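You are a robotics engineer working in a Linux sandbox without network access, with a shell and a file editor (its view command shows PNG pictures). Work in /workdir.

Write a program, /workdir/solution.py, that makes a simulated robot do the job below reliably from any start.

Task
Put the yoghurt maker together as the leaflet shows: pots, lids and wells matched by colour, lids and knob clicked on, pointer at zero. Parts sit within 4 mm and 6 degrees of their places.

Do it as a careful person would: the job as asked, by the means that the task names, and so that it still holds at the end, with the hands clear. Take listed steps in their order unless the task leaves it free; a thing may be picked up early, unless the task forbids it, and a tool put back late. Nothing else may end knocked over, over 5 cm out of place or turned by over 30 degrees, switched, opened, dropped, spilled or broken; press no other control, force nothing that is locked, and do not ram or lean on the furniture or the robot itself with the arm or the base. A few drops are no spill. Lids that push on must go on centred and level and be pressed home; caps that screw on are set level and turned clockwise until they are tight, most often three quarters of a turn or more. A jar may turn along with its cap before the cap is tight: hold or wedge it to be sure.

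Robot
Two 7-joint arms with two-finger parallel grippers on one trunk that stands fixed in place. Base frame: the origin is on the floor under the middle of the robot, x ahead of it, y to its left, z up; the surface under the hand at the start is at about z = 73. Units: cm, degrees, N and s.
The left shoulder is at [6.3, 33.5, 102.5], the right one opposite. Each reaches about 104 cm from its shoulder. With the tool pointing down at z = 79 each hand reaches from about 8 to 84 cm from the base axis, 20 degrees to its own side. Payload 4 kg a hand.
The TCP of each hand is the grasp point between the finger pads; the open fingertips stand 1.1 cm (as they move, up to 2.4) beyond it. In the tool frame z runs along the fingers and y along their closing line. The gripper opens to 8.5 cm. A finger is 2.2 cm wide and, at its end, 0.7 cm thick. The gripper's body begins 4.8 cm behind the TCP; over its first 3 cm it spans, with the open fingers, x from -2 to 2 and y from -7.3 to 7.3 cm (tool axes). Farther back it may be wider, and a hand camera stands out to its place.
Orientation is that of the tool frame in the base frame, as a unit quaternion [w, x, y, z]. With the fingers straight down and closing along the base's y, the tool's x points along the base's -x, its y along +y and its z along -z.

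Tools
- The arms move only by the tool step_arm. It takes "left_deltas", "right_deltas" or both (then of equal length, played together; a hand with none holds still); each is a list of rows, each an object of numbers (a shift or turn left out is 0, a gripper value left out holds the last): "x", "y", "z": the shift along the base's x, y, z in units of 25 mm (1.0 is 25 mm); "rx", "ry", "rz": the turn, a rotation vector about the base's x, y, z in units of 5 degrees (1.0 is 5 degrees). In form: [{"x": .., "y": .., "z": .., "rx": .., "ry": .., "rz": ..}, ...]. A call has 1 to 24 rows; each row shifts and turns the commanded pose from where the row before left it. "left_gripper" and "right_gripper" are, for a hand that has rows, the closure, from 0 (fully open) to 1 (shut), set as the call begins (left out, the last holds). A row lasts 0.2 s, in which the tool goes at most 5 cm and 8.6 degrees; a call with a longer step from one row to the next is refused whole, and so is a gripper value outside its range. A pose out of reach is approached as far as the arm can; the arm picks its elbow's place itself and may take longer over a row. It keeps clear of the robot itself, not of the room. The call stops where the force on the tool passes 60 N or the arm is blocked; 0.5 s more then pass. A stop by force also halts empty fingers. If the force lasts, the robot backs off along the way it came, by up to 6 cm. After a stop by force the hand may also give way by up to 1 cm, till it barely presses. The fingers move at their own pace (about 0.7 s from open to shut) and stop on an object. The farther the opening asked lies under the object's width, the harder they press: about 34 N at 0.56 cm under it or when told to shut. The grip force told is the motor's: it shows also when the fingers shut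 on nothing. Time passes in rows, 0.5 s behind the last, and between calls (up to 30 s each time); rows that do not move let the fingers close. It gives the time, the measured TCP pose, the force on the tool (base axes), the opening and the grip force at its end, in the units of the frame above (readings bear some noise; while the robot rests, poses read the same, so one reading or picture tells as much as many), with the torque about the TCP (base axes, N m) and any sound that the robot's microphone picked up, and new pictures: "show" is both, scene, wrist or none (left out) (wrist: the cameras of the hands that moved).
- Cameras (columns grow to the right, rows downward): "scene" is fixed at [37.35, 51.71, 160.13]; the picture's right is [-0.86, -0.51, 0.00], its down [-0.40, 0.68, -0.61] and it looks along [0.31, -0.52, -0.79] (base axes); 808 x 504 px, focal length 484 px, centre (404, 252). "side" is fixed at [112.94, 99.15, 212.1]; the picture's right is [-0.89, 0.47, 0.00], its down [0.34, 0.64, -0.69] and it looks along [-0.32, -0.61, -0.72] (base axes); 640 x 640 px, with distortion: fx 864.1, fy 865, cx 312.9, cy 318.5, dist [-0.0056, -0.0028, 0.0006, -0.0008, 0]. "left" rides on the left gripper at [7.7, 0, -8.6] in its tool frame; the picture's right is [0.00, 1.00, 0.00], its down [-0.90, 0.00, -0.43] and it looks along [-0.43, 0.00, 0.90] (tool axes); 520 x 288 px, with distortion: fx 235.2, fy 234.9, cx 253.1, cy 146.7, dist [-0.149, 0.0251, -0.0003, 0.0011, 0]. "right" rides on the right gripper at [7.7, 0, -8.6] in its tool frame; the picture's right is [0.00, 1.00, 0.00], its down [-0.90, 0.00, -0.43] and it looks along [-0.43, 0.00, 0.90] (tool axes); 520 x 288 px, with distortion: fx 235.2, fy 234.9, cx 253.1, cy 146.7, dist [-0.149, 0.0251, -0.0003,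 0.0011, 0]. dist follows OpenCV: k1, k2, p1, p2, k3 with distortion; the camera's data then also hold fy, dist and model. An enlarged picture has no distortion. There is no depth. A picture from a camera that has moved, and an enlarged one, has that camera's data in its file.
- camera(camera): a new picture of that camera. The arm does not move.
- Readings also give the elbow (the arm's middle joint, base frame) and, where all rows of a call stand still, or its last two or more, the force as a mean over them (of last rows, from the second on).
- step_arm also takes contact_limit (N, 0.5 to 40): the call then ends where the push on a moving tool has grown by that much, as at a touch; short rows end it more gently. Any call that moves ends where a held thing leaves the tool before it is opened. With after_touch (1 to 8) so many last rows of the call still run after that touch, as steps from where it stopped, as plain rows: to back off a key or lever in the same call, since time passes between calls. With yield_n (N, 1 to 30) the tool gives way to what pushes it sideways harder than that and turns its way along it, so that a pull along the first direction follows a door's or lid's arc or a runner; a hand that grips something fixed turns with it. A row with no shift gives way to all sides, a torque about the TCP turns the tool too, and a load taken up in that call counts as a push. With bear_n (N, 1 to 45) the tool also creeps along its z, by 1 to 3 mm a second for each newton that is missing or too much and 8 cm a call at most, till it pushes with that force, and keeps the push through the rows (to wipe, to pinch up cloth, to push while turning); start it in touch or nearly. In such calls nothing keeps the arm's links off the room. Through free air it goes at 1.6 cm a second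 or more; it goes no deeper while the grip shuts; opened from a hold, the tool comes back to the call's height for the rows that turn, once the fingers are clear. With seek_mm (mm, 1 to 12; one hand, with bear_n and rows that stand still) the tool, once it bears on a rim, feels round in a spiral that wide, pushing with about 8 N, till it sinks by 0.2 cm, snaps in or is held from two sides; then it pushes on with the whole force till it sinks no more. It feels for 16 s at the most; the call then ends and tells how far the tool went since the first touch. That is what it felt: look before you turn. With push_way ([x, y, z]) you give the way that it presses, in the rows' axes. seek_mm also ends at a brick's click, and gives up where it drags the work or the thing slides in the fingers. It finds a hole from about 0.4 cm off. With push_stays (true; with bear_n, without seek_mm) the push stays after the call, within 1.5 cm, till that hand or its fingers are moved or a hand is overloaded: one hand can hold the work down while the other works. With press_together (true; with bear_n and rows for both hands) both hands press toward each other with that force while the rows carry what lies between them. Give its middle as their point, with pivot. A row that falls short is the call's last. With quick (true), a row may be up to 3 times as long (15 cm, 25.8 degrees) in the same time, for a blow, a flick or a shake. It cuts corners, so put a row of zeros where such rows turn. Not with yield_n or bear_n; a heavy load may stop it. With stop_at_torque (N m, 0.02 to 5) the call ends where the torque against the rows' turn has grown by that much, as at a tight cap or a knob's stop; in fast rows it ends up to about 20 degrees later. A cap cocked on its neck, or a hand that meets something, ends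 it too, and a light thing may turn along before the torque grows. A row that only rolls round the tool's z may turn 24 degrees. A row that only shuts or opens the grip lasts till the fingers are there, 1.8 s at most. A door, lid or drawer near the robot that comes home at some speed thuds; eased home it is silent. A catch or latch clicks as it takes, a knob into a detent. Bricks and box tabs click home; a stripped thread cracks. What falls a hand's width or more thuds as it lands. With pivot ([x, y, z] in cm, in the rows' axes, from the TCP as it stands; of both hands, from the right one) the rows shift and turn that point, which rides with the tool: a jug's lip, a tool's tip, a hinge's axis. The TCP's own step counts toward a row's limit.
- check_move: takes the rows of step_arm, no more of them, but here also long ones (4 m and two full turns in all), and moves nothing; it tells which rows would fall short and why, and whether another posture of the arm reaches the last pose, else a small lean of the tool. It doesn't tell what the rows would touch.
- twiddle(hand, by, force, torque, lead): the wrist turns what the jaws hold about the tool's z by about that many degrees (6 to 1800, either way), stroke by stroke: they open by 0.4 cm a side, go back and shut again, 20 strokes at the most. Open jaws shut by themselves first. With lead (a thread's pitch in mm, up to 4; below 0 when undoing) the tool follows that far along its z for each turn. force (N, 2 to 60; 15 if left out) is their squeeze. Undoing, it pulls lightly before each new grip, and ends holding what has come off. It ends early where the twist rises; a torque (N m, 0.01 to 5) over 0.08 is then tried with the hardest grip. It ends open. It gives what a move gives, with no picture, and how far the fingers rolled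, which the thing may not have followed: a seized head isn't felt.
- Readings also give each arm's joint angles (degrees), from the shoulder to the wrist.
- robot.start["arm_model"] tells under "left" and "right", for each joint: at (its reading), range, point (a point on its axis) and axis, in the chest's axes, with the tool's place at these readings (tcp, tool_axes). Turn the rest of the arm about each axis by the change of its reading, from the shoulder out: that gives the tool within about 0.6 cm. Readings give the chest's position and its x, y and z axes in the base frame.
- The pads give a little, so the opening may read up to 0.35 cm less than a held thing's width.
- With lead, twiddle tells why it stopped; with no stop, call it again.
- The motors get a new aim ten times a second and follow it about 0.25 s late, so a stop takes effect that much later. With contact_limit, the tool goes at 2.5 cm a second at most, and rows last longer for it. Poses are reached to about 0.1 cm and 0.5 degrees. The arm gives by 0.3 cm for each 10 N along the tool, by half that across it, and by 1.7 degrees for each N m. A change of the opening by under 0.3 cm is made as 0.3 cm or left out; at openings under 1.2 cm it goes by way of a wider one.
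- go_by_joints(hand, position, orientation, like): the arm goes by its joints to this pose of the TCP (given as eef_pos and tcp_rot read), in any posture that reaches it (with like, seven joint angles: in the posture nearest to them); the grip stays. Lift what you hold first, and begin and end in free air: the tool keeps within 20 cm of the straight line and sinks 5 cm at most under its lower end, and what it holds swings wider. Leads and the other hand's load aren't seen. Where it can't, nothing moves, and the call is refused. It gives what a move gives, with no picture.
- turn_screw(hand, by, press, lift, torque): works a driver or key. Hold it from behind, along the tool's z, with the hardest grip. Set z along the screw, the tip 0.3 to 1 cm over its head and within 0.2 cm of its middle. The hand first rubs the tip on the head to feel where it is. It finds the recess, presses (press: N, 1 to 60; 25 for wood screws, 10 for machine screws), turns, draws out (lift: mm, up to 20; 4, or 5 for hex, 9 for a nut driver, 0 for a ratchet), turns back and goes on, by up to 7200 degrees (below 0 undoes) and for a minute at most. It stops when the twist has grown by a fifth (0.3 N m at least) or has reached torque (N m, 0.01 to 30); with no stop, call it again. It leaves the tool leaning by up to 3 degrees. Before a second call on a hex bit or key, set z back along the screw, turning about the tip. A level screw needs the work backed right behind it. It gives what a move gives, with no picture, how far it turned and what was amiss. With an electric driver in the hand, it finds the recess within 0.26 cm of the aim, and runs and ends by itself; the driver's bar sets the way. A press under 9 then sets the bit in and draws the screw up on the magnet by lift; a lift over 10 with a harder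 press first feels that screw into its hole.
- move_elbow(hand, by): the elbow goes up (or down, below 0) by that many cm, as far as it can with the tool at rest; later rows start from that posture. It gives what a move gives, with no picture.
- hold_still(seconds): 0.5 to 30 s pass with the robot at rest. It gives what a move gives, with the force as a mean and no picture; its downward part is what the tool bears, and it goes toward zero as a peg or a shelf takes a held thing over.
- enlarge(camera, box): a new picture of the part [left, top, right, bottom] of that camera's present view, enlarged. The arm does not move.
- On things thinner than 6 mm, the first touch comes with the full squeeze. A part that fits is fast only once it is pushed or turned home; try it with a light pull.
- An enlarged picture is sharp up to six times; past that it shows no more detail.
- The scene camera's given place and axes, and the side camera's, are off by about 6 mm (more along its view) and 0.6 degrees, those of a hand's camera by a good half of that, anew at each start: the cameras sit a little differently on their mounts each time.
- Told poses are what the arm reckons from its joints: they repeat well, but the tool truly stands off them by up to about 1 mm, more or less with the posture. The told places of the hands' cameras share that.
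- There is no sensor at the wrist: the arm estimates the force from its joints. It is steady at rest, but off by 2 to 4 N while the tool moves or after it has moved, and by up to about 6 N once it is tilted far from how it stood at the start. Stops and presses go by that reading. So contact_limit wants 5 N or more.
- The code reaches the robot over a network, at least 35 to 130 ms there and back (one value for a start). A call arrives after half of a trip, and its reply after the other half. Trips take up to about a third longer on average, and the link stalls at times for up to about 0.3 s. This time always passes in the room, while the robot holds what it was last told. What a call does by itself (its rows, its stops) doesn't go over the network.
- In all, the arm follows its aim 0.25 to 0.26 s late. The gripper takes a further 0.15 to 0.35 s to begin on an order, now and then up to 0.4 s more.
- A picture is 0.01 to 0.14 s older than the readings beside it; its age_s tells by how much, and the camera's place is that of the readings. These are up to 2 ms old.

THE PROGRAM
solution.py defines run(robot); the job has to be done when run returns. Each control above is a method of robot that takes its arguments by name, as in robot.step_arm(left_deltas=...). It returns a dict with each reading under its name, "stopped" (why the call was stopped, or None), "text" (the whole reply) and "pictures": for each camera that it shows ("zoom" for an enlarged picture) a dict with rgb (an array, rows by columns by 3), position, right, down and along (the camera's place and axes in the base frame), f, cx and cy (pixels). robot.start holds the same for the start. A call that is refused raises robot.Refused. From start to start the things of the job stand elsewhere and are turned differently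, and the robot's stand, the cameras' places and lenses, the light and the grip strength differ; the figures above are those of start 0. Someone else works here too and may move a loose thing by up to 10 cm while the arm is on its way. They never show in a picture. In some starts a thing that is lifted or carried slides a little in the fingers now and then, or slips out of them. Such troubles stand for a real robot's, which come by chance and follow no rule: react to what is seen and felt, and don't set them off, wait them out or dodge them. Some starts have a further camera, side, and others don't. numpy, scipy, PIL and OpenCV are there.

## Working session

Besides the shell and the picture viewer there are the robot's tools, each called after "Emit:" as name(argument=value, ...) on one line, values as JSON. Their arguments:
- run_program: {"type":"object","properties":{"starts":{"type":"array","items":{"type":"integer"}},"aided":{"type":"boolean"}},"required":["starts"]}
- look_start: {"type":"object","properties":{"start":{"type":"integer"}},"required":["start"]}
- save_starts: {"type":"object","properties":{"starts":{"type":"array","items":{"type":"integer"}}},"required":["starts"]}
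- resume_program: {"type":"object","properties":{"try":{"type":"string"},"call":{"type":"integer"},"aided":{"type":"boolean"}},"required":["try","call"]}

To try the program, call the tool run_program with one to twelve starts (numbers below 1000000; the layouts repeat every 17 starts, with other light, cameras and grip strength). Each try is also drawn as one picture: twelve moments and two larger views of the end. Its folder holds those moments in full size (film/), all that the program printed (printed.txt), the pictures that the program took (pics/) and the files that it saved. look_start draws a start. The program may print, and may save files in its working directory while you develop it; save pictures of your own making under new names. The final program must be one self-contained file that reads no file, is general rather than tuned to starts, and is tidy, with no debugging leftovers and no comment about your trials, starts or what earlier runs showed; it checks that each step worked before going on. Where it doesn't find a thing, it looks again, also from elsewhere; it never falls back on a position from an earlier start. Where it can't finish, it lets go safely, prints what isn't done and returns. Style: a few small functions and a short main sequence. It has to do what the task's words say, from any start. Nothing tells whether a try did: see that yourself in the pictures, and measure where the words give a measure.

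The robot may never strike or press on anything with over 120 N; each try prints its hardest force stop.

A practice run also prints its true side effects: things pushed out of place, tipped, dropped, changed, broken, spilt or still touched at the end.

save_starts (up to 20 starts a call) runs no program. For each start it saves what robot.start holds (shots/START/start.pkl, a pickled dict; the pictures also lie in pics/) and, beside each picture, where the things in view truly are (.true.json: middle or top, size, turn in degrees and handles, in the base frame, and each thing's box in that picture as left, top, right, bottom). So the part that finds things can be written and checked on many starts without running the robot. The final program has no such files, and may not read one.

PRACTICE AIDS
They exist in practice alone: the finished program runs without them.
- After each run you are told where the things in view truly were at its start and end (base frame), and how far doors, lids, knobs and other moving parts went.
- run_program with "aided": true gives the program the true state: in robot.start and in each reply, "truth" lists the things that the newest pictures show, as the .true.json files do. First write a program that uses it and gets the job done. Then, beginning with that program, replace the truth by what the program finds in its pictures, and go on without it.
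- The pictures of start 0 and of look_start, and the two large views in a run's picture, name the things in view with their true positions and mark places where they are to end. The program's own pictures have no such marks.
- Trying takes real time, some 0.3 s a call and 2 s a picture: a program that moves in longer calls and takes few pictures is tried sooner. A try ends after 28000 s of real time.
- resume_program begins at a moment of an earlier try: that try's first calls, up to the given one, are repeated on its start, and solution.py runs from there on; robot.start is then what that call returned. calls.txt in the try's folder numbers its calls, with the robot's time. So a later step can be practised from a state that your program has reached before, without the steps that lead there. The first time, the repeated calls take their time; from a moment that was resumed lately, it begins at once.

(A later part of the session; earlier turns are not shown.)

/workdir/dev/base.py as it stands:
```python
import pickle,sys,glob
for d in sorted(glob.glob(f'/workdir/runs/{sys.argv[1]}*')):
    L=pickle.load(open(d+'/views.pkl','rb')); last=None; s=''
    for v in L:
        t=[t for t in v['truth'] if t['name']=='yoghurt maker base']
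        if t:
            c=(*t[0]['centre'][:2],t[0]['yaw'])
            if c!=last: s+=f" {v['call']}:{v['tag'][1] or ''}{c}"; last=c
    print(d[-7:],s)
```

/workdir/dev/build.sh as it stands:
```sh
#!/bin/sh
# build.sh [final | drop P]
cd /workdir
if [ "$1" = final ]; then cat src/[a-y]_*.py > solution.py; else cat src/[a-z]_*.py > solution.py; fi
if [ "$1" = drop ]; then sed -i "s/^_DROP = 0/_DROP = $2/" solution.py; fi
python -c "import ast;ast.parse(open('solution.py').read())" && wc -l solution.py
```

View /tmp/m.png

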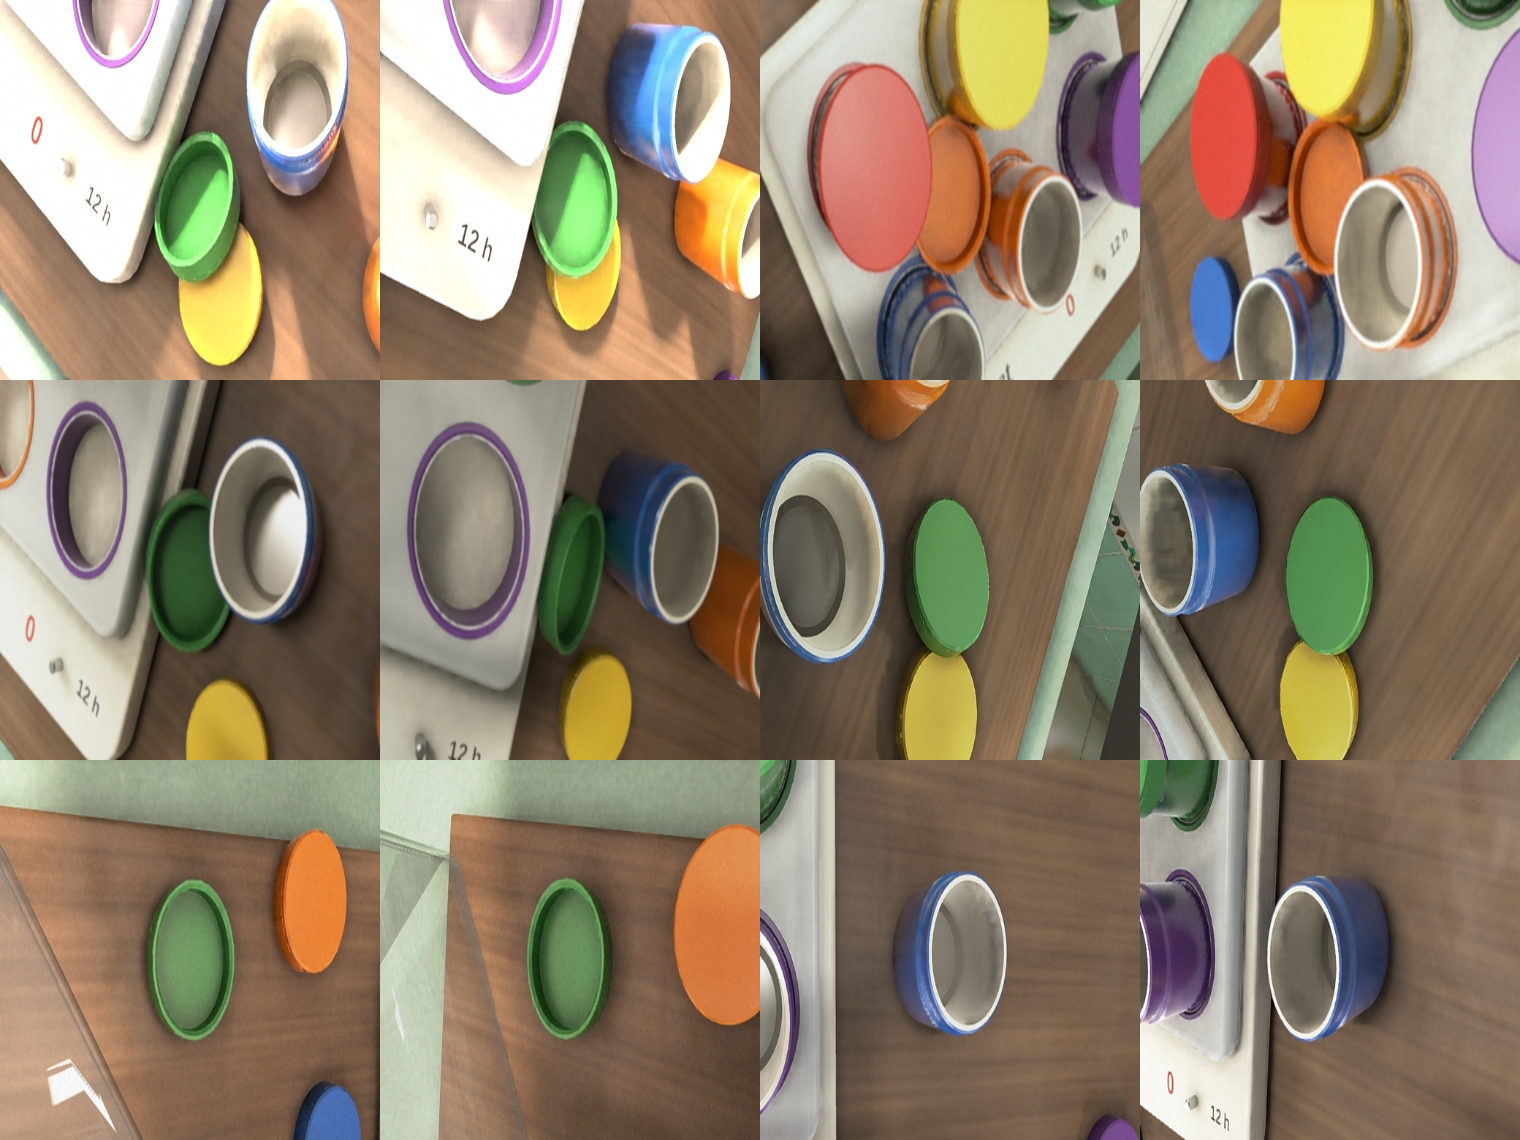

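```bash
cd /workdir && python dev/lg.py 024 | grep -v 'slipped' | cut -c1-190 | head -120; python dev/base.py 024; python dev/fk.py 024
```

```text
== 024_start35 [622  1059] PRINT The yoghurt maker is put together.
[ 55   104] pick green pot RAISED Setback('it has moved') best 0.07
[561   942] inspect cover at [55.4, 25.5, 82.9] err [-0.35, 2.16, -1.29] tilt 2.9/23 yawerr 7.1 seat  best 0.52
[567   952] pick cover RAISED Setback('the fingers met something') best 0.43
[599   988] inspect cover at [55.4, 25.3, 83.4] err [-0.4, 1.96, -0.81] tilt 2.9/23 yawerr 7.4 seat  best 0.61
[605  1000] pick cover at [55.4, 25.3, 83.4] err [-0.4, 1.96, -0.81] tilt 2.9/23 yawerr 7.4 w 3.25 shift [0.02, -0.0] best 0.45
   seeks 3 snaps 7
== 024_start36 
[184   316]       right {} [62.65, -38.85, 91.57] w 4.08 F [2.0, -1.0, -3.0] ['heard: thud'] the held thing left the tool; the comman
[476   793] su survey missing [' survey  blue pot']
[476   793] inspect blue pot RAISED Setback('it is not in sight') best 0.00
[503   826] su survey missing [' survey  blue pot']
[503   826] inspect blue pot RAISED Setback('it is not in sight') best 0.00
[530   860] su survey missing [' survey  blue pot']
[530   860] inspect blue pot RAISED Setback('it is not in sight') best 0.00
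[557   894] su survey missing [' survey  blue pot']
[557   894] inspect blue pot RAISED Setback('it is not in sight') best 0.00
  File "solution.py", line 1034, in run
  File "solution.py", line 1014, in advance
  File "solution.py", line 1128, in g
  File "solution.py", line 871, in inspect
  File "solution.py", line 1148, in run
  File "solution.py", line 1036, in run
  File "solution.py", line 1059, in print
    _say('GIVEUP', p.name, [t for t in _L['truth'] if t['name'] == _NAMES[type(p).__name__.lower()]][:0]); raise RuntimeError('gave up')
RuntimeError: gave up
   seeks 0 snaps 3
== 024_start39 
[202   366] inspect green lid at [55.5, -5.5, 76.4] err [-0.01, 0.08, -0.03] tilt 27.7/152 seat  best 0.62
[234   415] inspect green lid at [55.5, -5.7, 76.5] err [0.04, -0.07, 0.07] tilt 27.8/152 seat  best 0.65
[267   470] inspect green lid at [55.5, -5.5, 76.4] err [-0.0, 0.08, -0.0] tilt 27.6/152 seat  best 0.62
[299   521] inspect green lid at [55.6, -5.7, 76.5] err [0.05, -0.06, 0.06] tilt 28.2/152 seat  best 0.65
  File "solution.py", line 1034, in run
  File "solution.py", line 1023, in advance
  File "solution.py", line 959, in transfer
  File "solution.py", line 1142, in _pg2
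  File "solution.py", line 778, in plan_grip
  File "solution.py", line 1148, in run
  File "solution.py", line 1036, in run
  File "solution.py", line 1059, in print
    _say('GIVEUP', p.name, [t for t in _L['truth'] if t['name'] == _NAMES[type(p).__name__.lower()]][:0]); raise RuntimeError('gave up')
RuntimeError: gave up
   seeks 1 snaps 0
== 024_start40 
[481   813] inspect orange lid RAISED Setback('it is not where it was') best 0.23
[515   858] inspect orange lid at [53.5, 9.3, 79.8] err [-0.03, -0.11, 0.06] tilt 0.0/180 seat  best 0.28
[548   900] inspect orange lid at [53.4, 9.4, 79.8] err [-0.11, -0.01, 0.14] tilt 0.0/180 seat  best 0.32
[581   943] inspect orange lid at [53.5, 9.3, 79.7] err [-0.03, -0.1, 0.04] tilt 0.0/180 seat  best 0.28
  File "solution.py", line 1034, in run
  File "solution.py", line 1023, in advance
  File "solution.py", line 959, in transfer
  File "solution.py", line 1142, in _pg2
  File "solution.py", line 778, in plan_grip
  File "solution.py", line 1148, in run
  File "solution.py", line 1036, in run
  File "solution.py", line 1059, in print
    _say('GIVEUP', p.name, [t for t in _L['truth'] if t['name'] == _NAMES[type(p).__name__.lower()]][:0]); raise RuntimeError('gave up')
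RuntimeError: gave up
   seeks 0 snaps 4
== 024_start43 [637  1038] PRINT The yoghurt maker is put together.
[136   242] inspect red pot at [71.7, -40.8, 76.4] err [0.03, -0.13, 0.0] tilt 0.0/0 seat  best 0.39
[208   365] press_home yellow lid [-0.03, -0.11, 0.12] clicked True best 0.00
[377   634] pick blue pot RAISED Setback('it has moved') best 0.04
[596   968] pick knob at [35.9, 5.4, 75.4] err [-0.02, -0.04, 0.0] tilt 0.0/0 yawerr -0.4 w 2.94 shift [0.0, 0.06] best 0.41
[635  1034] inspect cover at [53.5, -9.6, 82.0] err [-0.03, -0.03, -0.33] tilt 0.0/0 yawerr -3.9 seat [0.02, -0.07, -0.33] best 0.93
   seeks 0 snaps 7
== 024_start45 
[ 72   128] plan yellow pot right ASIDE lean [-0.0, -0.0] yaw -94
[ 78   142] pick yellow pot at [48.9, -49.4, 75.6] err [0.09, 0.15, -0.12] tilt 89.8/90 w 5.16 shift [-0.03, 0.08] best 0.39
[ 84   159] set_aside yellow pot [-15.87, -52.98, -4.93] clicked False best 0.00
[ 89   165] plan yellow pot right ASIDE lean [-36.0, -22.0] yaw 31
[101   196] set_aside yellow pot [18.04, -26.91, -4.05] clicked False best 0.00
[126   237] inspect yellow pot at [57.4, 0.8, 80.6] err [-0.06, 0.32, 0.08] tilt 0.0/0 seat [0.08, 0.16, 0.08] best 0.75
[149   277] inspect red pot at [57.3, 8.8, 80.6] err [-0.02, 0.31, 0.09] tilt 0.0/0 seat [-0.06, 0.15, 0.09] best 0.59
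[192   352] inspect green lid at [49.9, -14.5, 76.5] err [-0.06, 0.07, -0.18] tilt 40.1/144 seat  best 0.46
[224   404] inspect green lid at [49.9, -14.4, 76.7] err [-0.06, 0.22, -0.01] tilt 41.1/144 seat  best 0.28
[256   456] inspect green lid at [49.9, -14.5, 76.5] err [-0.05, 0.09, -0.25] tilt 40.0/144 seat  best 0.51
[289   510] inspect green lid at [49.9, -14.3, 76.6] err [-0.08, 0.25, -0.12] tilt 39.8/144 seat  best 0.32
  File "solution.py", line 1034, in run
  File "solution.py", line 1023, in advance
  File "solution.py", line 959, in transfer
  File "solution.py", line 1142, in _pg2
  File "solution.py", line 778, in plan_grip
  File "solution.py", line 1148, in run
  File "solution.py", line 1036, in run
  File "solution.py", line 1059, in print
    _say('GIVEUP', p.name, [t for t in _L['truth'] if t['name'] == _NAMES[type(p).__name__.lower()]][:0]); raise RuntimeError('gave up')
RuntimeError: gave up
   seeks 0 snaps 0
== 024_start49 
[131   237] plan red pot right ASIDE lean [10.0, -0.0] yaw -1
[144   266] set_aside red pot [4.13, -34.92, -3.31] clicked False best 0.00
[150   275] plan red pot right ASIDE lean [0.0, -30.0] yaw -89
[154   285] pick red pot RAISED Setback('it has moved') best 0.19
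[187   342] plan red pot right ASIDE lean [-1.0, 19.0] yaw -87
[194   360] pick red pot at [60.4, -9.6, 77.2] err [0.06, 0.02, 0.01] tilt 91.3/90 w 5.24 shift [-0.06, -0.07] best 0.41
[200   376] set_aside red pot [-4.0, -46.97, -3.22] clicked False best 0.00
[206   384] plan red pot left ASIDE lean [40.0, 0.0] yaw 0
[219   418] set_aside red pot [-17.85, 19.09, -2.57] clicked False best 0.00
  File "solution.py", line 1034, in run
  File "solution.py", line 1023, in advance
  File "solution.py", line 959, in transfer
  File "solution.py", line 1142, in _pg2
  File "solution.py", line 778, in plan_grip
  File "solution.py", line 1148, in run
  File "solution.py", line 1036, in run
  File "solution.py", line 1059, in print
    _say('GIVEUP', p.name, [t for t in _L['truth'] if t['name'] == _NAMES[type(p).__name__.lower()]][:0]); raise RuntimeError('gave up')
RuntimeError: gave up
   seeks 0 snaps 0
== 024_start50 
[ 46    67] su survey missing [' cover']
[199   352] inspect green lid at [49.8, -9.4, 76.7] err [0.09, 0.04, -0.02] tilt 39.8/142 seat  best 0.42
[205   364] pick green lid at [49.8, -9.4, 76.7] err [0.09, 0.04, -0.02] tilt 39.8/142 w 5.68 shift [0.11, -0.03] best 0.50
[223   420] inspect green lid at [58.1, -1.5, 84.2] err [0.07, -0.16, -0.42] tilt 0.0/180 seat [0.62, 1.03, 0.68] best 0.42
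[229   432] pick green lid at [58.1, -1.5, 84.2] err [0.07, -0.16, -0.42] tilt 0.0/180 w 5.68 shift [-0.2, -0.06] best 0.41
[245   470] inspect green lid at [57.6, -1.8, 83.9] err [0.08, 0.01, -0.68] tilt 0.0/180 seat [0.14, 0.71, 0.42] best 0.43
[251   480] pick green lid at [57.6, -1.8, 83.9] err [0.08, 0.01, -0.68] tilt 0.0/180 w 5.68 shift [0.08, 0.16] best 0.46
[266   501] inspect green lid at [57.6, -2.5, 83.8] err [0.17, 0.12, -0.78] tilt 0.0/180 seat [0.13, 0.02, 0.32] best 0.49
[273   514] press_home green lid [0.13, 0.02, 0.32] clicked False best 0.00
start35  8:(56.1, 5.5, -90.0)
start36  4:(51.1, -9.5, -90.0)
start39  4:(61.1, 10.5, -90.0)
start40  8:(51.1, 5.5, -90.0)
start43  4:(51.1, -9.5, -90.0)
start45  8:(51.1, 0.5, -90.0)
start49  4:(51.1, 10.5, -90.0)
start50  8:(51.1, 5.5, -90.0)
024_start35 elbow-wall 9@178 wrist-wall 12@109 lat -18@405 J2min 10@518 J5 61@19 J6 29@186 94@598 J7 140@2
024_start36 elbow-wall 23@73 wrist-wall 11@73 lat -16@369 J2min 13@287 J5 -61@393 J6 32@39 79@321 J7 -146@2
024_start39 elbow-wall 7@2 wrist-wall 11@75 lat -16@19 J2min 14@249 J5 68@19 J6 27@17 84@2 J7 140@2
024_start40 elbow-wall 16@284 wrist-wall 13@71 lat 15@2 J2min 14@50 J5 -44@349 J6 27@247 86@2 J7 -142@2
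024_start43 elbow-wall 22@95 wrist-wall 13@473 lat -15@42 J2min 6@613 J5 -53@42 J6 25@481 92@625 J7 -137@2
024_start45 elbow-wall 14@82 wrist-wall 8@71 lat 12@2 J2min 10@85 J5 -45@252 J6 26@85 89@96 J7 -151@2
024_start49 elbow-wall 12@283 wrist-wall 11@107 lat -18@19 J2min 14@220 J5 62@19 J6 24@204 87@200 J7 138@2
024_start50 elbow-wall 11@2 wrist-wall 13@137 lat -18@19 J2min 13@96 J5 61@19 J6 33@134 91@2 J7 146@2
```

```bash
cd /workdir && grep -l "slipped" runs/0[12]*/log.txt | grep -v 024_ ; for f in $(grep -l "slipped" runs/0[12]*/log.txt | grep -v 024_); do echo == $f; grep -B3 -m2 "RAISED.*slipped" $f | cut -c1-220; done; ls runs | sed 's/_.*//' | uniq -c | tr '\n' ' '
```

```text
runs/015_start17/log.txt
runs/022_start38/log.txt
runs/022_start46/log.txt
== runs/015_start17/log.txt
[533   925] inspect blue pot at [66.4, -29.3, 77.9] err [-0.08, 0.2, 0.0] tilt 0.0/0 seat  best 0.50 cpu 0.6
[533   925] plan blue pot right direct lean [10.0, 3.0] yaw 15 cpu 0.4
[541   940]       right {} [66.28, -29.34, 91.02] w 0.84 F [-0.0, 1.0, -0.0] [] the held thing left the tool; the comman
[541   940] pick blue pot RAISED Setback('it slipped out of the fingers') best 0.31
== runs/022_start38/log.txt
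[ 50   101] plan green pot right direct lean [20.0, -0.0] yaw 0 cpu 0.3
[ 57   119] pick green pot at [74.8, -13.5, 77.9] err [0.03, 0.04, 0.0] tilt 0.0/0 w 5.17 shift [-0.2, -0.1] best 0.52 cpu 0.1
[ 58   121]       right {} [74.74, -13.35, 89.97] w 0.76 F [-0.0, 0.0, 2.0] [] the held thing left the tool; the comman
[ 58   121] seat green pot RAISED Setback('it slipped out of the fingers') best 0.00
== runs/022_start46/log.txt
[438   800] plan knob left direct lean [-9.0, 5.0] yaw -30 cpu 0.5
[444   812] pick knob at [44.4, -0.1, 75.4] err [0.02, 0.12, 0.0] tilt 0.0/0 yawerr 0.4 w 2.96 shift [0.01, -0.06] best 0.58 cpu 0.1
[446   816]       left {} [46.2, -2.73, 89.35] w 0.0 F [-2.0, 2.0, 1.0] ['heard: thud'] the held thing left the tool; the comman
[446   816] seat knob RAISED Setback('it slipped out of the fingers') best 0.00
      1 002       1 003       1 004       1 005       1 006       1 007       1 008       8 009       8 010       1 011       1 012       1 013       1 014       5 015       1 016       1 017       1 018       2 019       1 020       9 021       9 022       1 023       8 024 
```

```bash
cd /workdir && cp -r src dev/src_v3 && dev/build.sh && grep -n "^_DROP" solution.py && grep -n "truth" src/[a-y]*
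```

```text
1154 solution.py
1050:_DROP = 0
```

Emit:
run_program(starts=[51,52,53,54,55,56,57,58,59,60,61,62])

```text
start 51: the program ran to its end; ended at 788 s after 442 calls; force stops 0; side effects: none; picture: runs/025_start51/film.png
truly, at the start (base frame, cm): yoghurt pot middle [78.6, -34.9, 77.9], turned 106.0 degrees; yoghurt pot middle [67.9, -59.3, 75.7], turned -180.0 degrees; yoghurt pot middle [86.8, -31.1, 76.4], turned 29.0 degrees; yoghurt pot middle [66.5, -29.5, 77.9], turned -90.0 degrees; yoghurt pot middle [68.7, -38.1, 77.9], turned 146.0 degrees; yoghurt pot middle [80.9, -46.6, 77.9], turned -173.0 degrees; clear cover middle [61.7, 26.8, 79.7], turned -180.0 degrees; pot lid middle [59.4, 9.7, 75.2], turned -90.0 degrees; pot lid middle [58.0, -27.8, 75.2], turned -99.0 degrees; pot lid middle [58.2, -38.7, 75.2], turned -69.0 degrees; pot lid middle [68.3, 9.7, 75.2], turned -90.0 degrees; pot lid middle [77.2, 9.7, 75.2], turned -90.0 degrees; pot lid middle [55.4, -51.4, 75.2], turned -167.0 degrees; timer knob middle [48.8, -6.1, 75.4], turned -111.0 degrees; yoghurt maker base middle [66.1, -9.5, 76.7], turned -90.0 degrees; yoghurt maker board middle [65.0, -9.5, 73.7], turned -90.0 degrees
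truly, at the end (base frame, cm): yoghurt pot middle [72.5, -1.4, 80.5], turned 164.0 degrees; yoghurt pot middle [72.5, -9.5, 80.5], turned 170.0 degrees; yoghurt pot middle [72.5, -17.5, 80.5], turned -15.0 degrees; yoghurt pot middle [64.7, -1.5, 80.5], turned -60.0 degrees; yoghurt pot middle [64.7, -9.5, 80.5], turned -139.0 degrees; yoghurt pot middle [64.7, -17.5, 80.5], turned -174.0 degrees; clear cover middle [68.5, -9.3, 82.3], turned 90.0 degrees; pot lid middle [72.5, -1.4, 83.5], turned -106.0 degrees; pot lid middle [72.5, -9.5, 83.5], turned 5.0 degrees; pot lid middle [72.5, -17.5, 83.5], turned -69.0 degrees; pot lid middle [64.7, -1.5, 83.5], turned -88.0 degrees; pot lid middle [64.7, -9.5, 83.5], turned -105.0 degrees; pot lid middle [64.7, -17.5, 83.5], turned -107.0 degrees; timer knob middle [56.9, -17.0, 78.1], turned -89.0 degrees
green pot: it has moved; looking again
The yoghurt maker is put together.

start 52: the program ran to its end; ended at 658 s after 388 calls; force stops 0; side effects: none; picture: runs/025_start52/film.png
truly, at the start (base frame, cm): yoghurt pot middle [75.3, -18.0, 76.4], turned -150.0 degrees; yoghurt pot middle [61.8, -35.1, 77.9], turned -84.0 degrees; yoghurt pot middle [66.8, -12.6, 77.9], turned 108.0 degrees; yoghurt pot middle [56.5, -14.5, 77.9], turned -90.0 degrees; yoghurt pot middle [56.5, -23.0, 77.9], turned -90.0 degrees; yoghurt pot middle [70.8, -33.1, 77.9], turned -135.0 degrees; clear cover middle [51.1, 44.9, 79.7], turned -80.0 degrees; pot lid middle [50.1, 23.9, 75.2], turned 77.0 degrees; pot lid middle [46.5, -14.5, 75.2], turned -90.0 degrees; pot lid middle [46.5, -23.0, 75.2], turned -90.0 degrees; pot lid middle [58.3, 24.7, 75.2], turned -90.0 degrees; pot lid middle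 [66.9, 32.3, 75.2], turned -92.0 degrees; pot lid middle [50.8, -35.6, 75.2], turned 64.0 degrees; timer knob middle [43.8, 22.1, 75.4], turned 178.0 degrees; yoghurt maker base middle [56.1, 5.5, 76.7], turned -90.0 degrees; yoghurt maker board middle [55.0, 5.5, 73.7], turned -90.0 degrees
truly, at the end (base frame, cm): yoghurt pot middle [62.4, 13.6, 80.5], turned -104.0 degrees; yoghurt pot middle [62.4, 5.6, 80.5], turned -40.0 degrees; yoghurt pot middle [62.4, -2.4, 80.5], turned 94.0 degrees; yoghurt pot middle [54.7, 13.5, 80.5], turned -91.0 degrees; yoghurt pot middle [54.6, 5.5, 80.5], turned -90.0 degrees; yoghurt pot middle [54.7, -2.5, 80.5], turned -105.0 degrees; clear cover middle [58.4, 5.6, 82.3], turned -90.0 degrees; pot lid middle [62.4, 13.6, 83.5], turned -26.0 degrees; pot lid middle [62.4, 5.6, 83.5], turned 2.0 degrees; pot lid middle [62.4, -2.4, 83.5], turned -86.0 degrees; pot lid middle [54.7, 13.5, 83.5], turned 160.0 degrees; pot lid middle [54.6, 5.5, 83.5], turned -137.0 degrees; pot lid middle [54.7, -2.5, 83.5], turned 101.0 degrees; timer knob middle [46.9, -2.0, 78.1], turned -90.0 degrees
The yoghurt maker is put together.

start 53: the program ran to its end; ended at 625 s after 372 calls; force stops 0; side effects: none; picture: runs/025_start53/film.png
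truly, at the start (base frame, cm): yoghurt pot middle [62.7, -38.6, 77.9], turned -123.0 degrees; yoghurt pot middle [50.2, -51.4, 77.9], turned 33.0 degrees; yoghurt pot middle [60.5, -29.5, 77.9], turned -90.0 degrees; yoghurt pot middle [51.5, -29.5, 77.9], turned -90.0 degrees; yoghurt pot middle [51.5, -38.0, 77.9], turned -90.0 degrees; yoghurt pot middle [64.2, -46.8, 77.9], turned -98.0 degrees; clear cover middle [45.4, 26.4, 79.7], turned 15.0 degrees; pot lid middle [44.4, 9.7, 75.2], turned -90.0 degrees; pot lid middle [43.8, -29.1, 75.2], turned 2.0 degrees; pot lid middle [41.5, -38.0, 75.2], turned -90.0 degrees; pot lid middle [53.3, 9.7, 75.2], turned -90.0 degrees; pot lid middle [62.2, 9.7, 75.2], turned -90.0 degrees; pot lid middle [41.5, -46.5, 75.2], turned -90.0 degrees; timer knob middle [35.3, -5.0, 75.4], turned -8.0 degrees; yoghurt maker base middle [51.1, -9.5, 76.7], turned -90.0 degrees; yoghurt maker board middle [50.0, -9.5, 73.7], turned -90.0 degrees
truly, at the end (base frame, cm): yoghurt pot middle [57.4, -1.5, 80.5], turned -19.0 degrees; yoghurt pot middle [57.4, -9.6, 80.5], turned 109.0 degrees; yoghurt pot middle [57.4, -17.6, 80.5], turned -45.0 degrees; yoghurt pot middle [49.7, -1.5, 80.5], turned -46.0 degrees; yoghurt pot middle [49.6, -9.5, 80.5], turned 0.0 degrees; yoghurt pot middle [49.6, -17.6, 80.5], turned -70.0 degrees; clear cover middle [53.6, -9.6, 82.3], turned -89.0 degrees; pot lid middle [57.4, -1.5, 83.5], turned -92.0 degrees; pot lid middle [57.4, -9.6, 83.5], turned 93.0 degrees; pot lid middle [57.4, -17.6, 83.5], turned -1.0 degrees; pot lid middle [49.7, -1.5, 83.5], turned -108.0 degrees; pot lid middle [49.6, -9.5, 83.5], turned -89.0 degrees; pot lid middle [49.6, -17.6, 83.5], turned -38.0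 degrees; timer knob middle [41.9, -17.0, 78.1], turned -89.0 degrees; yoghurt maker base middle [51.1, -9.5, 76.7], turned -90.0 degrees; yoghurt maker board middle [50.0, -9.5, 73.7], turned -90.0 degrees
The yoghurt maker is put together.

start 54: the program ran to its end; ended at 755 s after 452 calls; force stops 0; side effects: none; picture: runs/025_start54/film.png
truly, at the start (base frame, cm): yoghurt pot middle [60.5, -23.0, 77.9], turned -90.0 degrees; yoghurt pot middle [50.6, -35.6, 77.9], turned 93.0 degrees; yoghurt pot middle [60.5, -14.5, 77.9], turned -90.0 degrees; yoghurt pot middle [51.5, -14.5, 77.9], turned -90.0 degrees; yoghurt pot middle [51.5, -23.0, 77.9], turned -90.0 degrees; yoghurt pot middle [60.7, -34.8, 77.9], turned -143.0 degrees; clear cover middle [54.3, 48.3, 79.7], turned 106.0 degrees; pot lid middle [44.4, 24.7, 75.2], turned -90.0 degrees; pot lid middle [39.5, -13.7, 75.2], turned 50.0 degrees; pot lid middle [36.9, -23.8, 75.2], turned 33.0 degrees; pot lid middle [53.3, 24.7, 75.2], turned -90.0 degrees; pot lid middle [62.2, 24.7, 75.2], turned -90.0 degrees; pot lid middle [39.1, -33.4, 75.2], turned -46.0 degrees; timer knob middle [34.5, 10.4, 75.4], turned -87.0 degrees; yoghurt maker base middle [51.1, 5.5, 76.7], turned -90.0 degrees; yoghurt maker board middle [50.0, 5.5, 73.7], turned -90.0 degrees
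truly, at the end (base frame, cm): yoghurt pot middle [57.4, 13.5, 80.5], turned -60.0 degrees; yoghurt pot middle [57.4, 5.6, 80.5], turned 153.0 degrees; yoghurt pot middle [57.5, -2.4, 80.5], turned -103.0 degrees; yoghurt pot middle [49.6, 13.5, 80.5], turned -75.0 degrees; yoghurt pot middle [49.6, 5.6, 80.5], turned -90.0 degrees; yoghurt pot middle [49.6, -2.5, 80.5], turned -174.0 degrees; clear cover middle [53.6, 5.5, 82.3], turned 90.0 degrees; pot lid middle [57.4, 13.5, 83.5], turned -94.0 degrees; pot lid middle [57.4, 5.6, 83.5], turned 68.0 degrees; pot lid middle [57.5, -2.4, 83.5], turned 125.0 degrees; pot lid middle [49.6, 13.5, 83.5], turned 164.0 degrees; pot lid middle [49.6, 5.6, 83.5], turned 179.0 degrees; pot lid middle [49.6, -2.5, 83.5], turned -1.0 degrees; timer knob middle [41.9, -2.0, 78.1], turned -92.0 degrees
purple pot: it slipped out of the fingers; looking again
knob: it has moved; looking again
The yoghurt maker is put together.

start 55: the program ran to its end; ended at 801 s after 489 calls; force stops 0; side effects: none; picture: runs/025_start55/film.png
truly, at the start (base frame, cm): yoghurt pot middle [74.9, -24.1, 77.9], turned -116.0 degrees; yoghurt pot middle [61.4, -34.1, 77.9], turned -134.0 degrees; yoghurt pot middle [74.8, -13.5, 77.9], turned -63.0 degrees; yoghurt pot middle [65.4, -13.8, 77.9], turned -42.0 degrees; yoghurt pot middle [64.0, -23.9, 77.9], turned 147.0 degrees; yoghurt pot middle [72.9, -36.5, 77.9], turned -137.0 degrees; clear cover middle [60.7, 47.1, 79.7], turned 40.0 degrees; pot lid middle [49.2, 26.5, 75.2], turned 0.0 degrees; pot lid middle [46.1, -14.1, 75.2], turned 68.0 degrees; pot lid middle [50.4, -25.4, 75.2], turned 31.0 degrees; pot lid middle [63.3, 24.7, 75.2],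 turned -90.0 degrees; pot lid middle [74.8, 25.9, 75.2], turned -84.0 degrees; pot lid middle [52.6, -34.8, 75.2], turned -104.0 degrees; timer knob middle [42.3, 13.2, 74.7], turned -30.0 degrees; yoghurt maker base middle [61.1, 5.5, 76.7], turned -90.0 degrees; yoghurt maker board middle [60.0, 5.5, 73.7], turned -90.0 degrees
truly, at the end (base frame, cm): yoghurt pot middle [67.4, 13.5, 80.5], turned -57.0 degrees; yoghurt pot middle [67.4, 5.5, 80.5], turned -105.0 degrees; yoghurt pot middle [67.5, -2.4, 80.5], turned -49.0 degrees; yoghurt pot middle [59.7, 13.6, 80.5], turned -27.0 degrees; yoghurt pot middle [59.6, 5.6, 80.5], turned 164.0 degrees; yoghurt pot middle [59.6, -2.4, 80.5], turned -107.0 degrees; clear cover middle [63.5, 5.6, 82.3], turned -90.0 degrees; pot lid middle [67.4, 13.5, 83.5], turned -48.0 degrees; pot lid middle [67.4, 5.5, 83.5], turned 86.0 degrees; pot lid middle [67.5, -2.4, 83.5], turned 135.0 degrees; pot lid middle [59.7, 13.6, 83.5], turned -87.0 degrees; pot lid middle [59.6, 5.6, 83.5], turned -113.0 degrees; pot lid middle [59.7, -2.4, 83.5], turned -61.0 degrees; timer knob middle [51.9, -2.0, 78.1], turned -92.0 degrees
blue lid: it has moved; looking again
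The yoghurt maker is put together.

start 56: the program ran to its end; ended at 745 s after 425 calls; force stops 0; side effects: none; picture: runs/025_start56/film.png
truly, at the start (base frame, cm): yoghurt pot middle [79.2, -21.4, 76.4], turned -12.0 degrees; yoghurt pot middle [59.2, -29.1, 77.9], turned -90.0 degrees; yoghurt pot middle [79.8, -7.2, 76.9], turned 123.0 degrees; yoghurt pot middle [61.5, -9.5, 77.9], turned -90.0 degrees; yoghurt pot middle [59.8, -18.6, 77.9], turned 85.0 degrees; yoghurt pot middle [74.9, -31.2, 77.9], turned 5.0 degrees; clear cover middle [57.0, 47.6, 79.7], turned -10.0 degrees; pot lid middle [54.5, 31.3, 75.2], turned -93.0 degrees; pot lid middle [53.6, -8.5, 75.2], turned 115.0 degrees; pot lid middle [51.5, -18.0, 75.2], turned -90.0 degrees; pot lid middle [63.3, 29.7, 75.2], turned -90.0 degrees; pot lid middle [72.2, 29.7, 75.2], turned -90.0 degrees; pot lid middle [50.5, -30.0, 75.2], turned 50.0 degrees; timer knob middle [45.2, 15.3, 75.4], turned -26.0 degrees; yoghurt maker base middle [61.1, 10.5, 76.7], turned -90.0 degrees; yoghurt maker board middle [60.0, 10.5, 73.7], turned -90.0 degrees
truly, at the end (base frame, cm): yoghurt pot middle [67.5, 18.6, 80.5], turned 78.0 degrees; yoghurt pot middle [67.4, 10.6, 80.5], turned 30.0 degrees; yoghurt pot middle [67.5, 2.6, 80.5], turned 92.0 degrees; yoghurt pot middle [59.7, 18.5, 80.5], turned -90.0 degrees; yoghurt pot middle [59.7, 10.4, 80.5], turned 99.0 degrees; yoghurt pot middle [59.7, 2.6, 80.5], turned 35.0 degrees; clear cover middle [63.4, 10.6, 82.3], turned -90.0 degrees; pot lid middle [67.5, 18.6, 83.5], turned 175.0 degrees; pot lid middle [67.4, 10.6, 83.5], turned 135.0 degrees; pot lid middle [67.5, 2.6, 83.5], turned -1.0 degrees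; pot lid middle [59.7, 18.5, 83.5], turned 167.0 degrees; pot lid middle [59.7, 10.4, 83.5], turned -89.0 degrees; pot lid middle [59.7, 2.6, 83.5], turned 96.0 degrees; timer knob middle [51.9, 3.0, 78.1], turned -90.0 degrees; yoghurt maker base middle [61.1, 10.5, 76.7], turned -90.0 degrees
The yoghurt maker is put together.

start 57: the program ran to its end; ended at 649 s after 367 calls; force stops 0; side effects: none; picture: runs/025_start57/film.png
truly, at the start (base frame, cm): yoghurt pot middle [64.8, -23.2, 77.9], turned 84.0 degrees; yoghurt pot middle [52.3, -34.9, 77.9], turned 120.0 degrees; yoghurt pot middle [69.5, -8.9, 76.4], turned 53.0 degrees; yoghurt pot middle [51.5, -14.5, 77.9], turned -90.0 degrees; yoghurt pot middle [51.5, -23.0, 77.9], turned -90.0 degrees; yoghurt pot middle [63.0, -32.7, 77.9], turned 46.0 degrees; clear cover middle [51.2, 41.3, 79.7], turned -178.0 degrees; pot lid middle [44.4, 24.7, 75.2], turned -90.0 degrees; pot lid middle [41.5, -14.5, 75.2], turned -90.0 degrees; pot lid middle [41.5, -23.0, 75.2], turned -90.0 degrees; pot lid middle [54.1, 25.9, 75.2], turned -17.0 degrees; pot lid middle [62.2, 24.7, 75.2], turned -90.0 degrees; pot lid middle [43.0, -31.2, 75.2], turned 37.0 degrees; timer knob middle [33.6, 30.1, 75.4], turned 17.0 degrees; yoghurt maker base middle [51.1, 5.5, 76.7], turned -90.0 degrees; yoghurt maker board middle [50.0, 5.5, 73.7], turned -90.0 degrees
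truly, at the end (base frame, cm): yoghurt pot middle [57.5, 13.5, 80.5], turned 114.0 degrees; yoghurt pot middle [57.5, 5.5, 80.5], turned 179.0 degrees; yoghurt pot middle [57.4, -2.4, 80.5], turned 23.0 degrees; yoghurt pot middle [49.6, 13.5, 80.5], turned -75.0 degrees; yoghurt pot middle [49.7, 5.5, 80.5], turned -90.0 degrees; yoghurt pot middle [49.6, -2.4, 80.5], turned 79.0 degrees; clear cover middle [53.5, 5.7, 82.3], turned 90.0 degrees; pot lid middle [57.5, 13.5, 83.5], turned -93.0 degrees; pot lid middle [57.5, 5.5, 83.5], turned -75.0 degrees; pot lid middle [57.4, -2.4, 83.5], turned 62.0 degrees; pot lid middle [49.6, 13.5, 83.5], turned -14.0 degrees; pot lid middle [49.7, 5.5, 83.5], turned -91.0 degrees; pot lid middle [49.6, -2.4, 83.5], turned 85.0 degrees; timer knob middle [41.9, -2.0, 78.1], turned -90.0 degrees
The yoghurt maker is put together.

start 58: the program ran to its end; ended at 765 s after 439 calls; force stops 0; side effects: none; picture: runs/025_start58/film.png
truly, at the start (base frame, cm): yoghurt pot middle [64.5, -20.1, 77.9], turned -171.0 degrees; yoghurt pot middle [56.5, -31.5, 77.9], turned -90.0 degrees; yoghurt pot middle [74.9, -17.6, 76.4], turned -177.0 degrees; yoghurt pot middle [55.4, -14.9, 77.9], turned -31.0 degrees; yoghurt pot middle [56.5, -23.0, 77.9], turned -90.0 degrees; yoghurt pot middle [67.0, -35.7, 77.9], turned -145.0 degrees; clear cover middle [52.7, 43.6, 79.7], turned 89.0 degrees; pot lid middle [49.4, 24.7, 75.2], turned -90.0 degrees; pot lid middle [46.5, -14.5, 75.2], turned -90.0 degrees; pot lid middle [46.5, -23.0, 75.2], turned -90.0 degrees; pot lid middle [58.3, 24.7, 75.2], turned -90.0 degrees; pot lid middle [67.2, 24.7, 75.2], turned -90.0 degrees; pot lid middle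 [47.3, -36.9, 75.2], turned 127.0 degrees; timer knob middle [36.7, 11.2, 74.5], turned -92.0 degrees; yoghurt maker base middle [56.1, 5.5, 76.7], turned -90.0 degrees; yoghurt maker board middle [55.0, 5.5, 73.7], turned -90.0 degrees
truly, at the end (base frame, cm): yoghurt pot middle [62.3, 13.5, 80.5], turned -140.0 degrees; yoghurt pot middle [62.4, 5.6, 80.5], turned -75.0 degrees; yoghurt pot middle [62.5, -2.4, 80.5], turned -162.0 degrees; yoghurt pot middle [54.6, 13.5, 80.5], turned 28.0 degrees; yoghurt pot middle [54.6, 5.6, 80.5], turned -105.0 degrees; yoghurt pot middle [54.6, -2.4, 80.5], turned -130.0 degrees; clear cover middle [58.5, 5.4, 82.3], turned 91.0 degrees; pot lid middle [62.3, 13.5, 83.5], turned -76.0 degrees; pot lid middle [62.4, 5.6, 83.5], turned 1.0 degrees; pot lid middle [62.5, -2.4, 83.5], turned -87.0 degrees; pot lid middle [54.6, 13.5, 83.5], turned 164.0 degrees; pot lid middle [54.6, 5.6, 83.5], turned 178.0 degrees; pot lid middle [54.6, -2.4, 83.7], turned 173.0 degrees; timer knob middle [46.9, -2.0, 78.1], turned -89.0 degrees
The yoghurt maker is put together.

start 59: the program ran to its end; ended at 945 s after 526 calls; force stops 0; side effects: none; picture: runs/025_start59/film.png
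truly, at the start (base frame, cm): yoghurt pot middle [66.5, -26.6, 77.9], turned -104.0 degrees; yoghurt pot middle [64.3, -34.3, 77.9], turned -98.0 degrees; yoghurt pot middle [79.0, -18.9, 75.7], turned -98.0 degrees; yoghurt pot middle [59.7, -18.0, 77.9], turned 5.0 degrees; yoghurt pot middle [54.1, -27.9, 77.9], turned -2.0 degrees; yoghurt pot middle [78.5, -37.1, 75.7], turned 87.0 degrees; clear cover middle [51.2, 46.6, 79.7], turned 85.0 degrees; pot lid middle [49.4, 24.7, 75.2], turned -90.0 degrees; pot lid middle [46.5, -14.5, 75.2], turned -90.0 degrees; pot lid middle [46.5, -23.0, 75.2], turned -90.0 degrees; pot lid middle [58.3, 24.7, 75.2], turned -90.0 degrees; pot lid middle [67.1, 29.5, 75.2], turned -156.0 degrees; pot lid middle [48.2, -36.4, 75.2], turned 18.0 degrees; timer knob middle [36.7, 20.0, 74.5], turned -90.0 degrees; yoghurt maker base middle [56.1, 5.5, 76.7], turned -90.0 degrees; yoghurt maker board middle [55.0, 5.5, 73.7], turned -90.0 degrees
truly, at the end (base frame, cm): yoghurt pot middle [62.4, 13.6, 80.5], turned -44.0 degrees; yoghurt pot middle [62.5, 5.5, 80.5], turned -67.0 degrees; yoghurt pot middle [62.5, -2.5, 80.5], turned -164.0 degrees; yoghurt pot middle [54.6, 13.5, 80.5], turned 45.0 degrees; yoghurt pot middle [54.7, 5.4, 80.5], turned 28.0 degrees; yoghurt pot middle [54.6, -2.5, 80.5], turned -88.0 degrees; clear cover middle [58.6, 5.4, 82.3], turned 90.0 degrees; pot lid middle [62.4, 13.6, 83.5], turned -104.0 degrees; pot lid middle [62.5, 5.5, 83.5], turned -148.0 degrees; pot lid middle [62.5, -2.5, 83.5], turned 0.0 degrees; pot lid middle [54.6, 13.5, 83.5], turned 162.0 degrees; pot lid middle [54.7, 5.4, 83.5], turned 159.0 degrees; pot lid middle [54.6, -2.5, 83.5], turned 64.0 degrees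; timer knob middle [46.9, -2.0, 78.1], turned -90.0 degrees
red pot: it slipped out of the fingers; looking again
The yoghurt maker is put together.

start 60: the program ran to its end; ended at 783 s after 452 calls; force stops 0; side effects: none; picture: runs/025_start60/film.png
truly, at the start (base frame, cm): yoghurt pot middle [71.4, -40.6, 76.4], turned -44.0 degrees; yoghurt pot middle [51.5, -46.5, 77.9], turned -90.0 degrees; yoghurt pot middle [69.2, -23.1, 76.4], turned 25.0 degrees; yoghurt pot middle [51.5, -29.5, 77.9], turned -90.0 degrees; yoghurt pot middle [51.5, -38.0, 77.9], turned -90.0 degrees; yoghurt pot middle [60.5, -46.5, 77.9], turned -90.0 degrees; clear cover middle [42.6, 28.3, 79.7], turned -92.0 degrees; pot lid middle [44.4, 9.7, 75.2], turned -90.0 degrees; pot lid middle [41.5, -29.5, 75.2], turned -90.0 degrees; pot lid middle [41.5, -38.0, 75.2], turned -90.0 degrees; pot lid middle [53.3, 9.7, 75.2], turned -90.0 degrees; pot lid middle [62.2, 9.7, 75.2], turned -90.0 degrees; pot lid middle [41.5, -46.5, 75.2], turned -90.0 degrees; timer knob middle [35.9, 5.4, 75.4], turned -15.0 degrees; yoghurt maker base middle [51.1, -9.5, 76.7], turned -90.0 degrees; yoghurt maker board middle [50.0, -9.5, 73.7], turned -90.0 degrees
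truly, at the end (base frame, cm): yoghurt pot middle [57.4, -1.4, 80.5], turned 16.0 degrees; yoghurt pot middle [57.4, -9.4, 80.5], turned 15.0 degrees; yoghurt pot middle [57.4, -17.4, 80.5], turned -36.0 degrees; yoghurt pot middle [49.6, -1.4, 80.5], turned -45.0 degrees; yoghurt pot middle [49.6, -9.4, 80.5], turned 0.0 degrees; yoghurt pot middle [49.6, -17.4, 80.5], turned -61.0 degrees; clear cover middle [53.5, -9.4, 82.3], turned -90.0 degrees; pot lid middle [57.4, -1.4, 83.5], turned -93.0 degrees; pot lid middle [57.4, -9.4, 83.5], turned -43.0 degrees; pot lid middle [57.4, -17.4, 83.5], turned -52.0 degrees; pot lid middle [49.6, -1.4, 83.5], turned -120.0 degrees; pot lid middle [49.6, -9.4, 83.5], turned -89.0 degrees; pot lid middle [49.6, -17.4, 83.5], turned -28.0 degrees; timer knob middle [41.9, -17.0, 78.1], turned -90.0 degrees; yoghurt maker base middle [51.1, -9.5, 76.7], turned -90.0 degrees; yoghurt maker board middle [50.0, -9.5, 73.7], turned -90.0 degrees
green lid: it has moved; looking again
The yoghurt maker is put together.

start 61: the program ran to its end; ended at 642 s after 374 calls; force stops 0; side effects: none; picture: runs/025_start61/film.png
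truly, at the start (base frame, cm): yoghurt pot middle [79.8, -20.5, 77.9], turned 28.0 degrees; yoghurt pot middle [66.5, -26.5, 77.9], turned -90.0 degrees; yoghurt pot middle [77.6, -7.4, 77.9], turned 105.0 degrees; yoghurt pot middle [66.5, -9.5, 77.9], turned -90.0 degrees; yoghurt pot middle [68.0, -18.3, 77.9], turned -72.0 degrees; yoghurt pot middle [75.2, -31.3, 77.9], turned 16.0 degrees; clear cover middle [67.1, 53.1, 79.7], turned 139.0 degrees; pot lid middle [56.1, 31.8, 75.2], turned 17.0 degrees; pot lid middle [56.5, -9.5, 75.2], turned -90.0 degrees; pot lid middle [56.5, -18.0, 75.2], turned -90.0 degrees; pot lid middle [68.1, 31.8, 75.2], turned 66.0 degrees; pot lid middle [78.0, 32.6, 75.2], turned 103.0 degrees; pot lid middle [54.9, -33.3, 74.9], turned 167.0 degrees; timer knob middle [50.3, 22.1, 75.4], turned -24.0 degrees; yoghurt maker base middle [66.1, 10.5, 76.7], turned -90.0 degrees; yoghurt maker board middle [65.0, 10.5, 73.7], turned -90.0 degrees
truly, at the end (base frame, cm): yoghurt pot middle [72.4, 18.6, 80.5], turned 42.0 degrees; yoghurt pot middle [72.5, 10.5, 80.5], turned -89.0 degrees; yoghurt pot middle [72.5, 2.6, 80.5], turned 107.0 degrees; yoghurt pot middle [64.7, 18.6, 80.5], turned -105.0 degrees; yoghurt pot middle [64.7, 10.6, 80.5], turned -72.0 degrees; yoghurt pot middle [64.7, 2.6, 80.5], turned 46.0 degrees; clear cover middle [68.5, 10.6, 82.3], turned 90.0 degrees; pot lid middle [72.4, 18.6, 83.5], turned 31.0 degrees; pot lid middle [72.5, 10.5, 83.5], turned -88.0 degrees; pot lid middle [72.5, 2.6, 83.5], turned -91.0 degrees; pot lid middle [64.7, 18.6, 83.5], turned -4.0 degrees; pot lid middle [64.7, 10.6, 83.5], turned 58.0 degrees; pot lid middle [64.7, 2.6, 83.5], turned -63.0 degrees;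 timer knob middle [56.9, 3.0, 78.1], turned -89.0 degrees
The yoghurt maker is put together.

start 62: the program ran to its end; ended at 827 s after 469 calls; force stops 0; side effects: none; picture: runs/025_start62/film.png
truly, at the start (base frame, cm): yoghurt pot middle [64.8, -28.9, 77.9], turned 60.0 degrees; yoghurt pot middle [48.8, -49.5, 75.7], turned 176.0 degrees; yoghurt pot middle [60.3, -18.4, 77.9], turned -91.0 degrees; yoghurt pot middle [53.3, -18.9, 77.9], turned -94.0 degrees; yoghurt pot middle [52.6, -28.7, 77.9], turned 39.0 degrees; yoghurt pot middle [60.5, -36.5, 77.9], turned -90.0 degrees; clear cover middle [44.2, 38.6, 79.7], turned 86.0 degrees; pot lid middle [40.7, 21.1, 75.2], turned -180.0 degrees; pot lid middle [44.8, -19.6, 75.2], turned 94.0 degrees; pot lid middle [41.5, -28.0, 75.2], turned -90.0 degrees; pot lid middle [53.3, 19.7, 75.2], turned -90.0 degrees; pot lid middle [62.2, 19.7, 75.2], turned -90.0 degrees; pot lid middle [38.5, -42.4, 75.2], turned 61.0 degrees; timer knob middle [35.8, 14.3, 75.4], turned 100.0 degrees; yoghurt maker base middle [51.1, 0.5, 76.7], turned -90.0 degrees; yoghurt maker board middle [50.0, 0.5, 73.7], turned -90.0 degrees
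truly, at the end (base frame, cm): yoghurt pot middle [57.5, 8.5, 80.5], turned 76.0 degrees; yoghurt pot middle [57.5, 0.5, 80.5], turned 179.0 degrees; yoghurt pot middle [57.4, -7.5, 80.5], turned -61.0 degrees; yoghurt pot middle [49.7, 8.5, 80.5], turned -75.0 degrees; yoghurt pot middle [49.7, 0.5, 80.5], turned 54.0 degrees; yoghurt pot middle [49.7, -7.6, 80.5], turned -75.0 degrees; clear cover middle [53.5, 0.5, 82.3], turned 91.0 degrees; pot lid middle [57.5, 8.5, 83.5], turned 165.0 degrees; pot lid middle [57.5, 0.5, 83.5], turned 126.0 degrees; pot lid middle [57.4, -7.5, 83.5], turned -43.0 degrees; pot lid middle [49.7, 8.5, 83.5], turned -92.0 degrees; pot lid middle [49.7, 0.5, 83.5], turned -76.0 degrees; pot lid middle [49.7, -7.6, 83.5], turned 119.0 degrees; timer knob middle [41.9, -7.0, 78.1], turned -87.0 degrees
red pot: it slipped out of the fingers; looking again
The yoghurt maker is put together.
```

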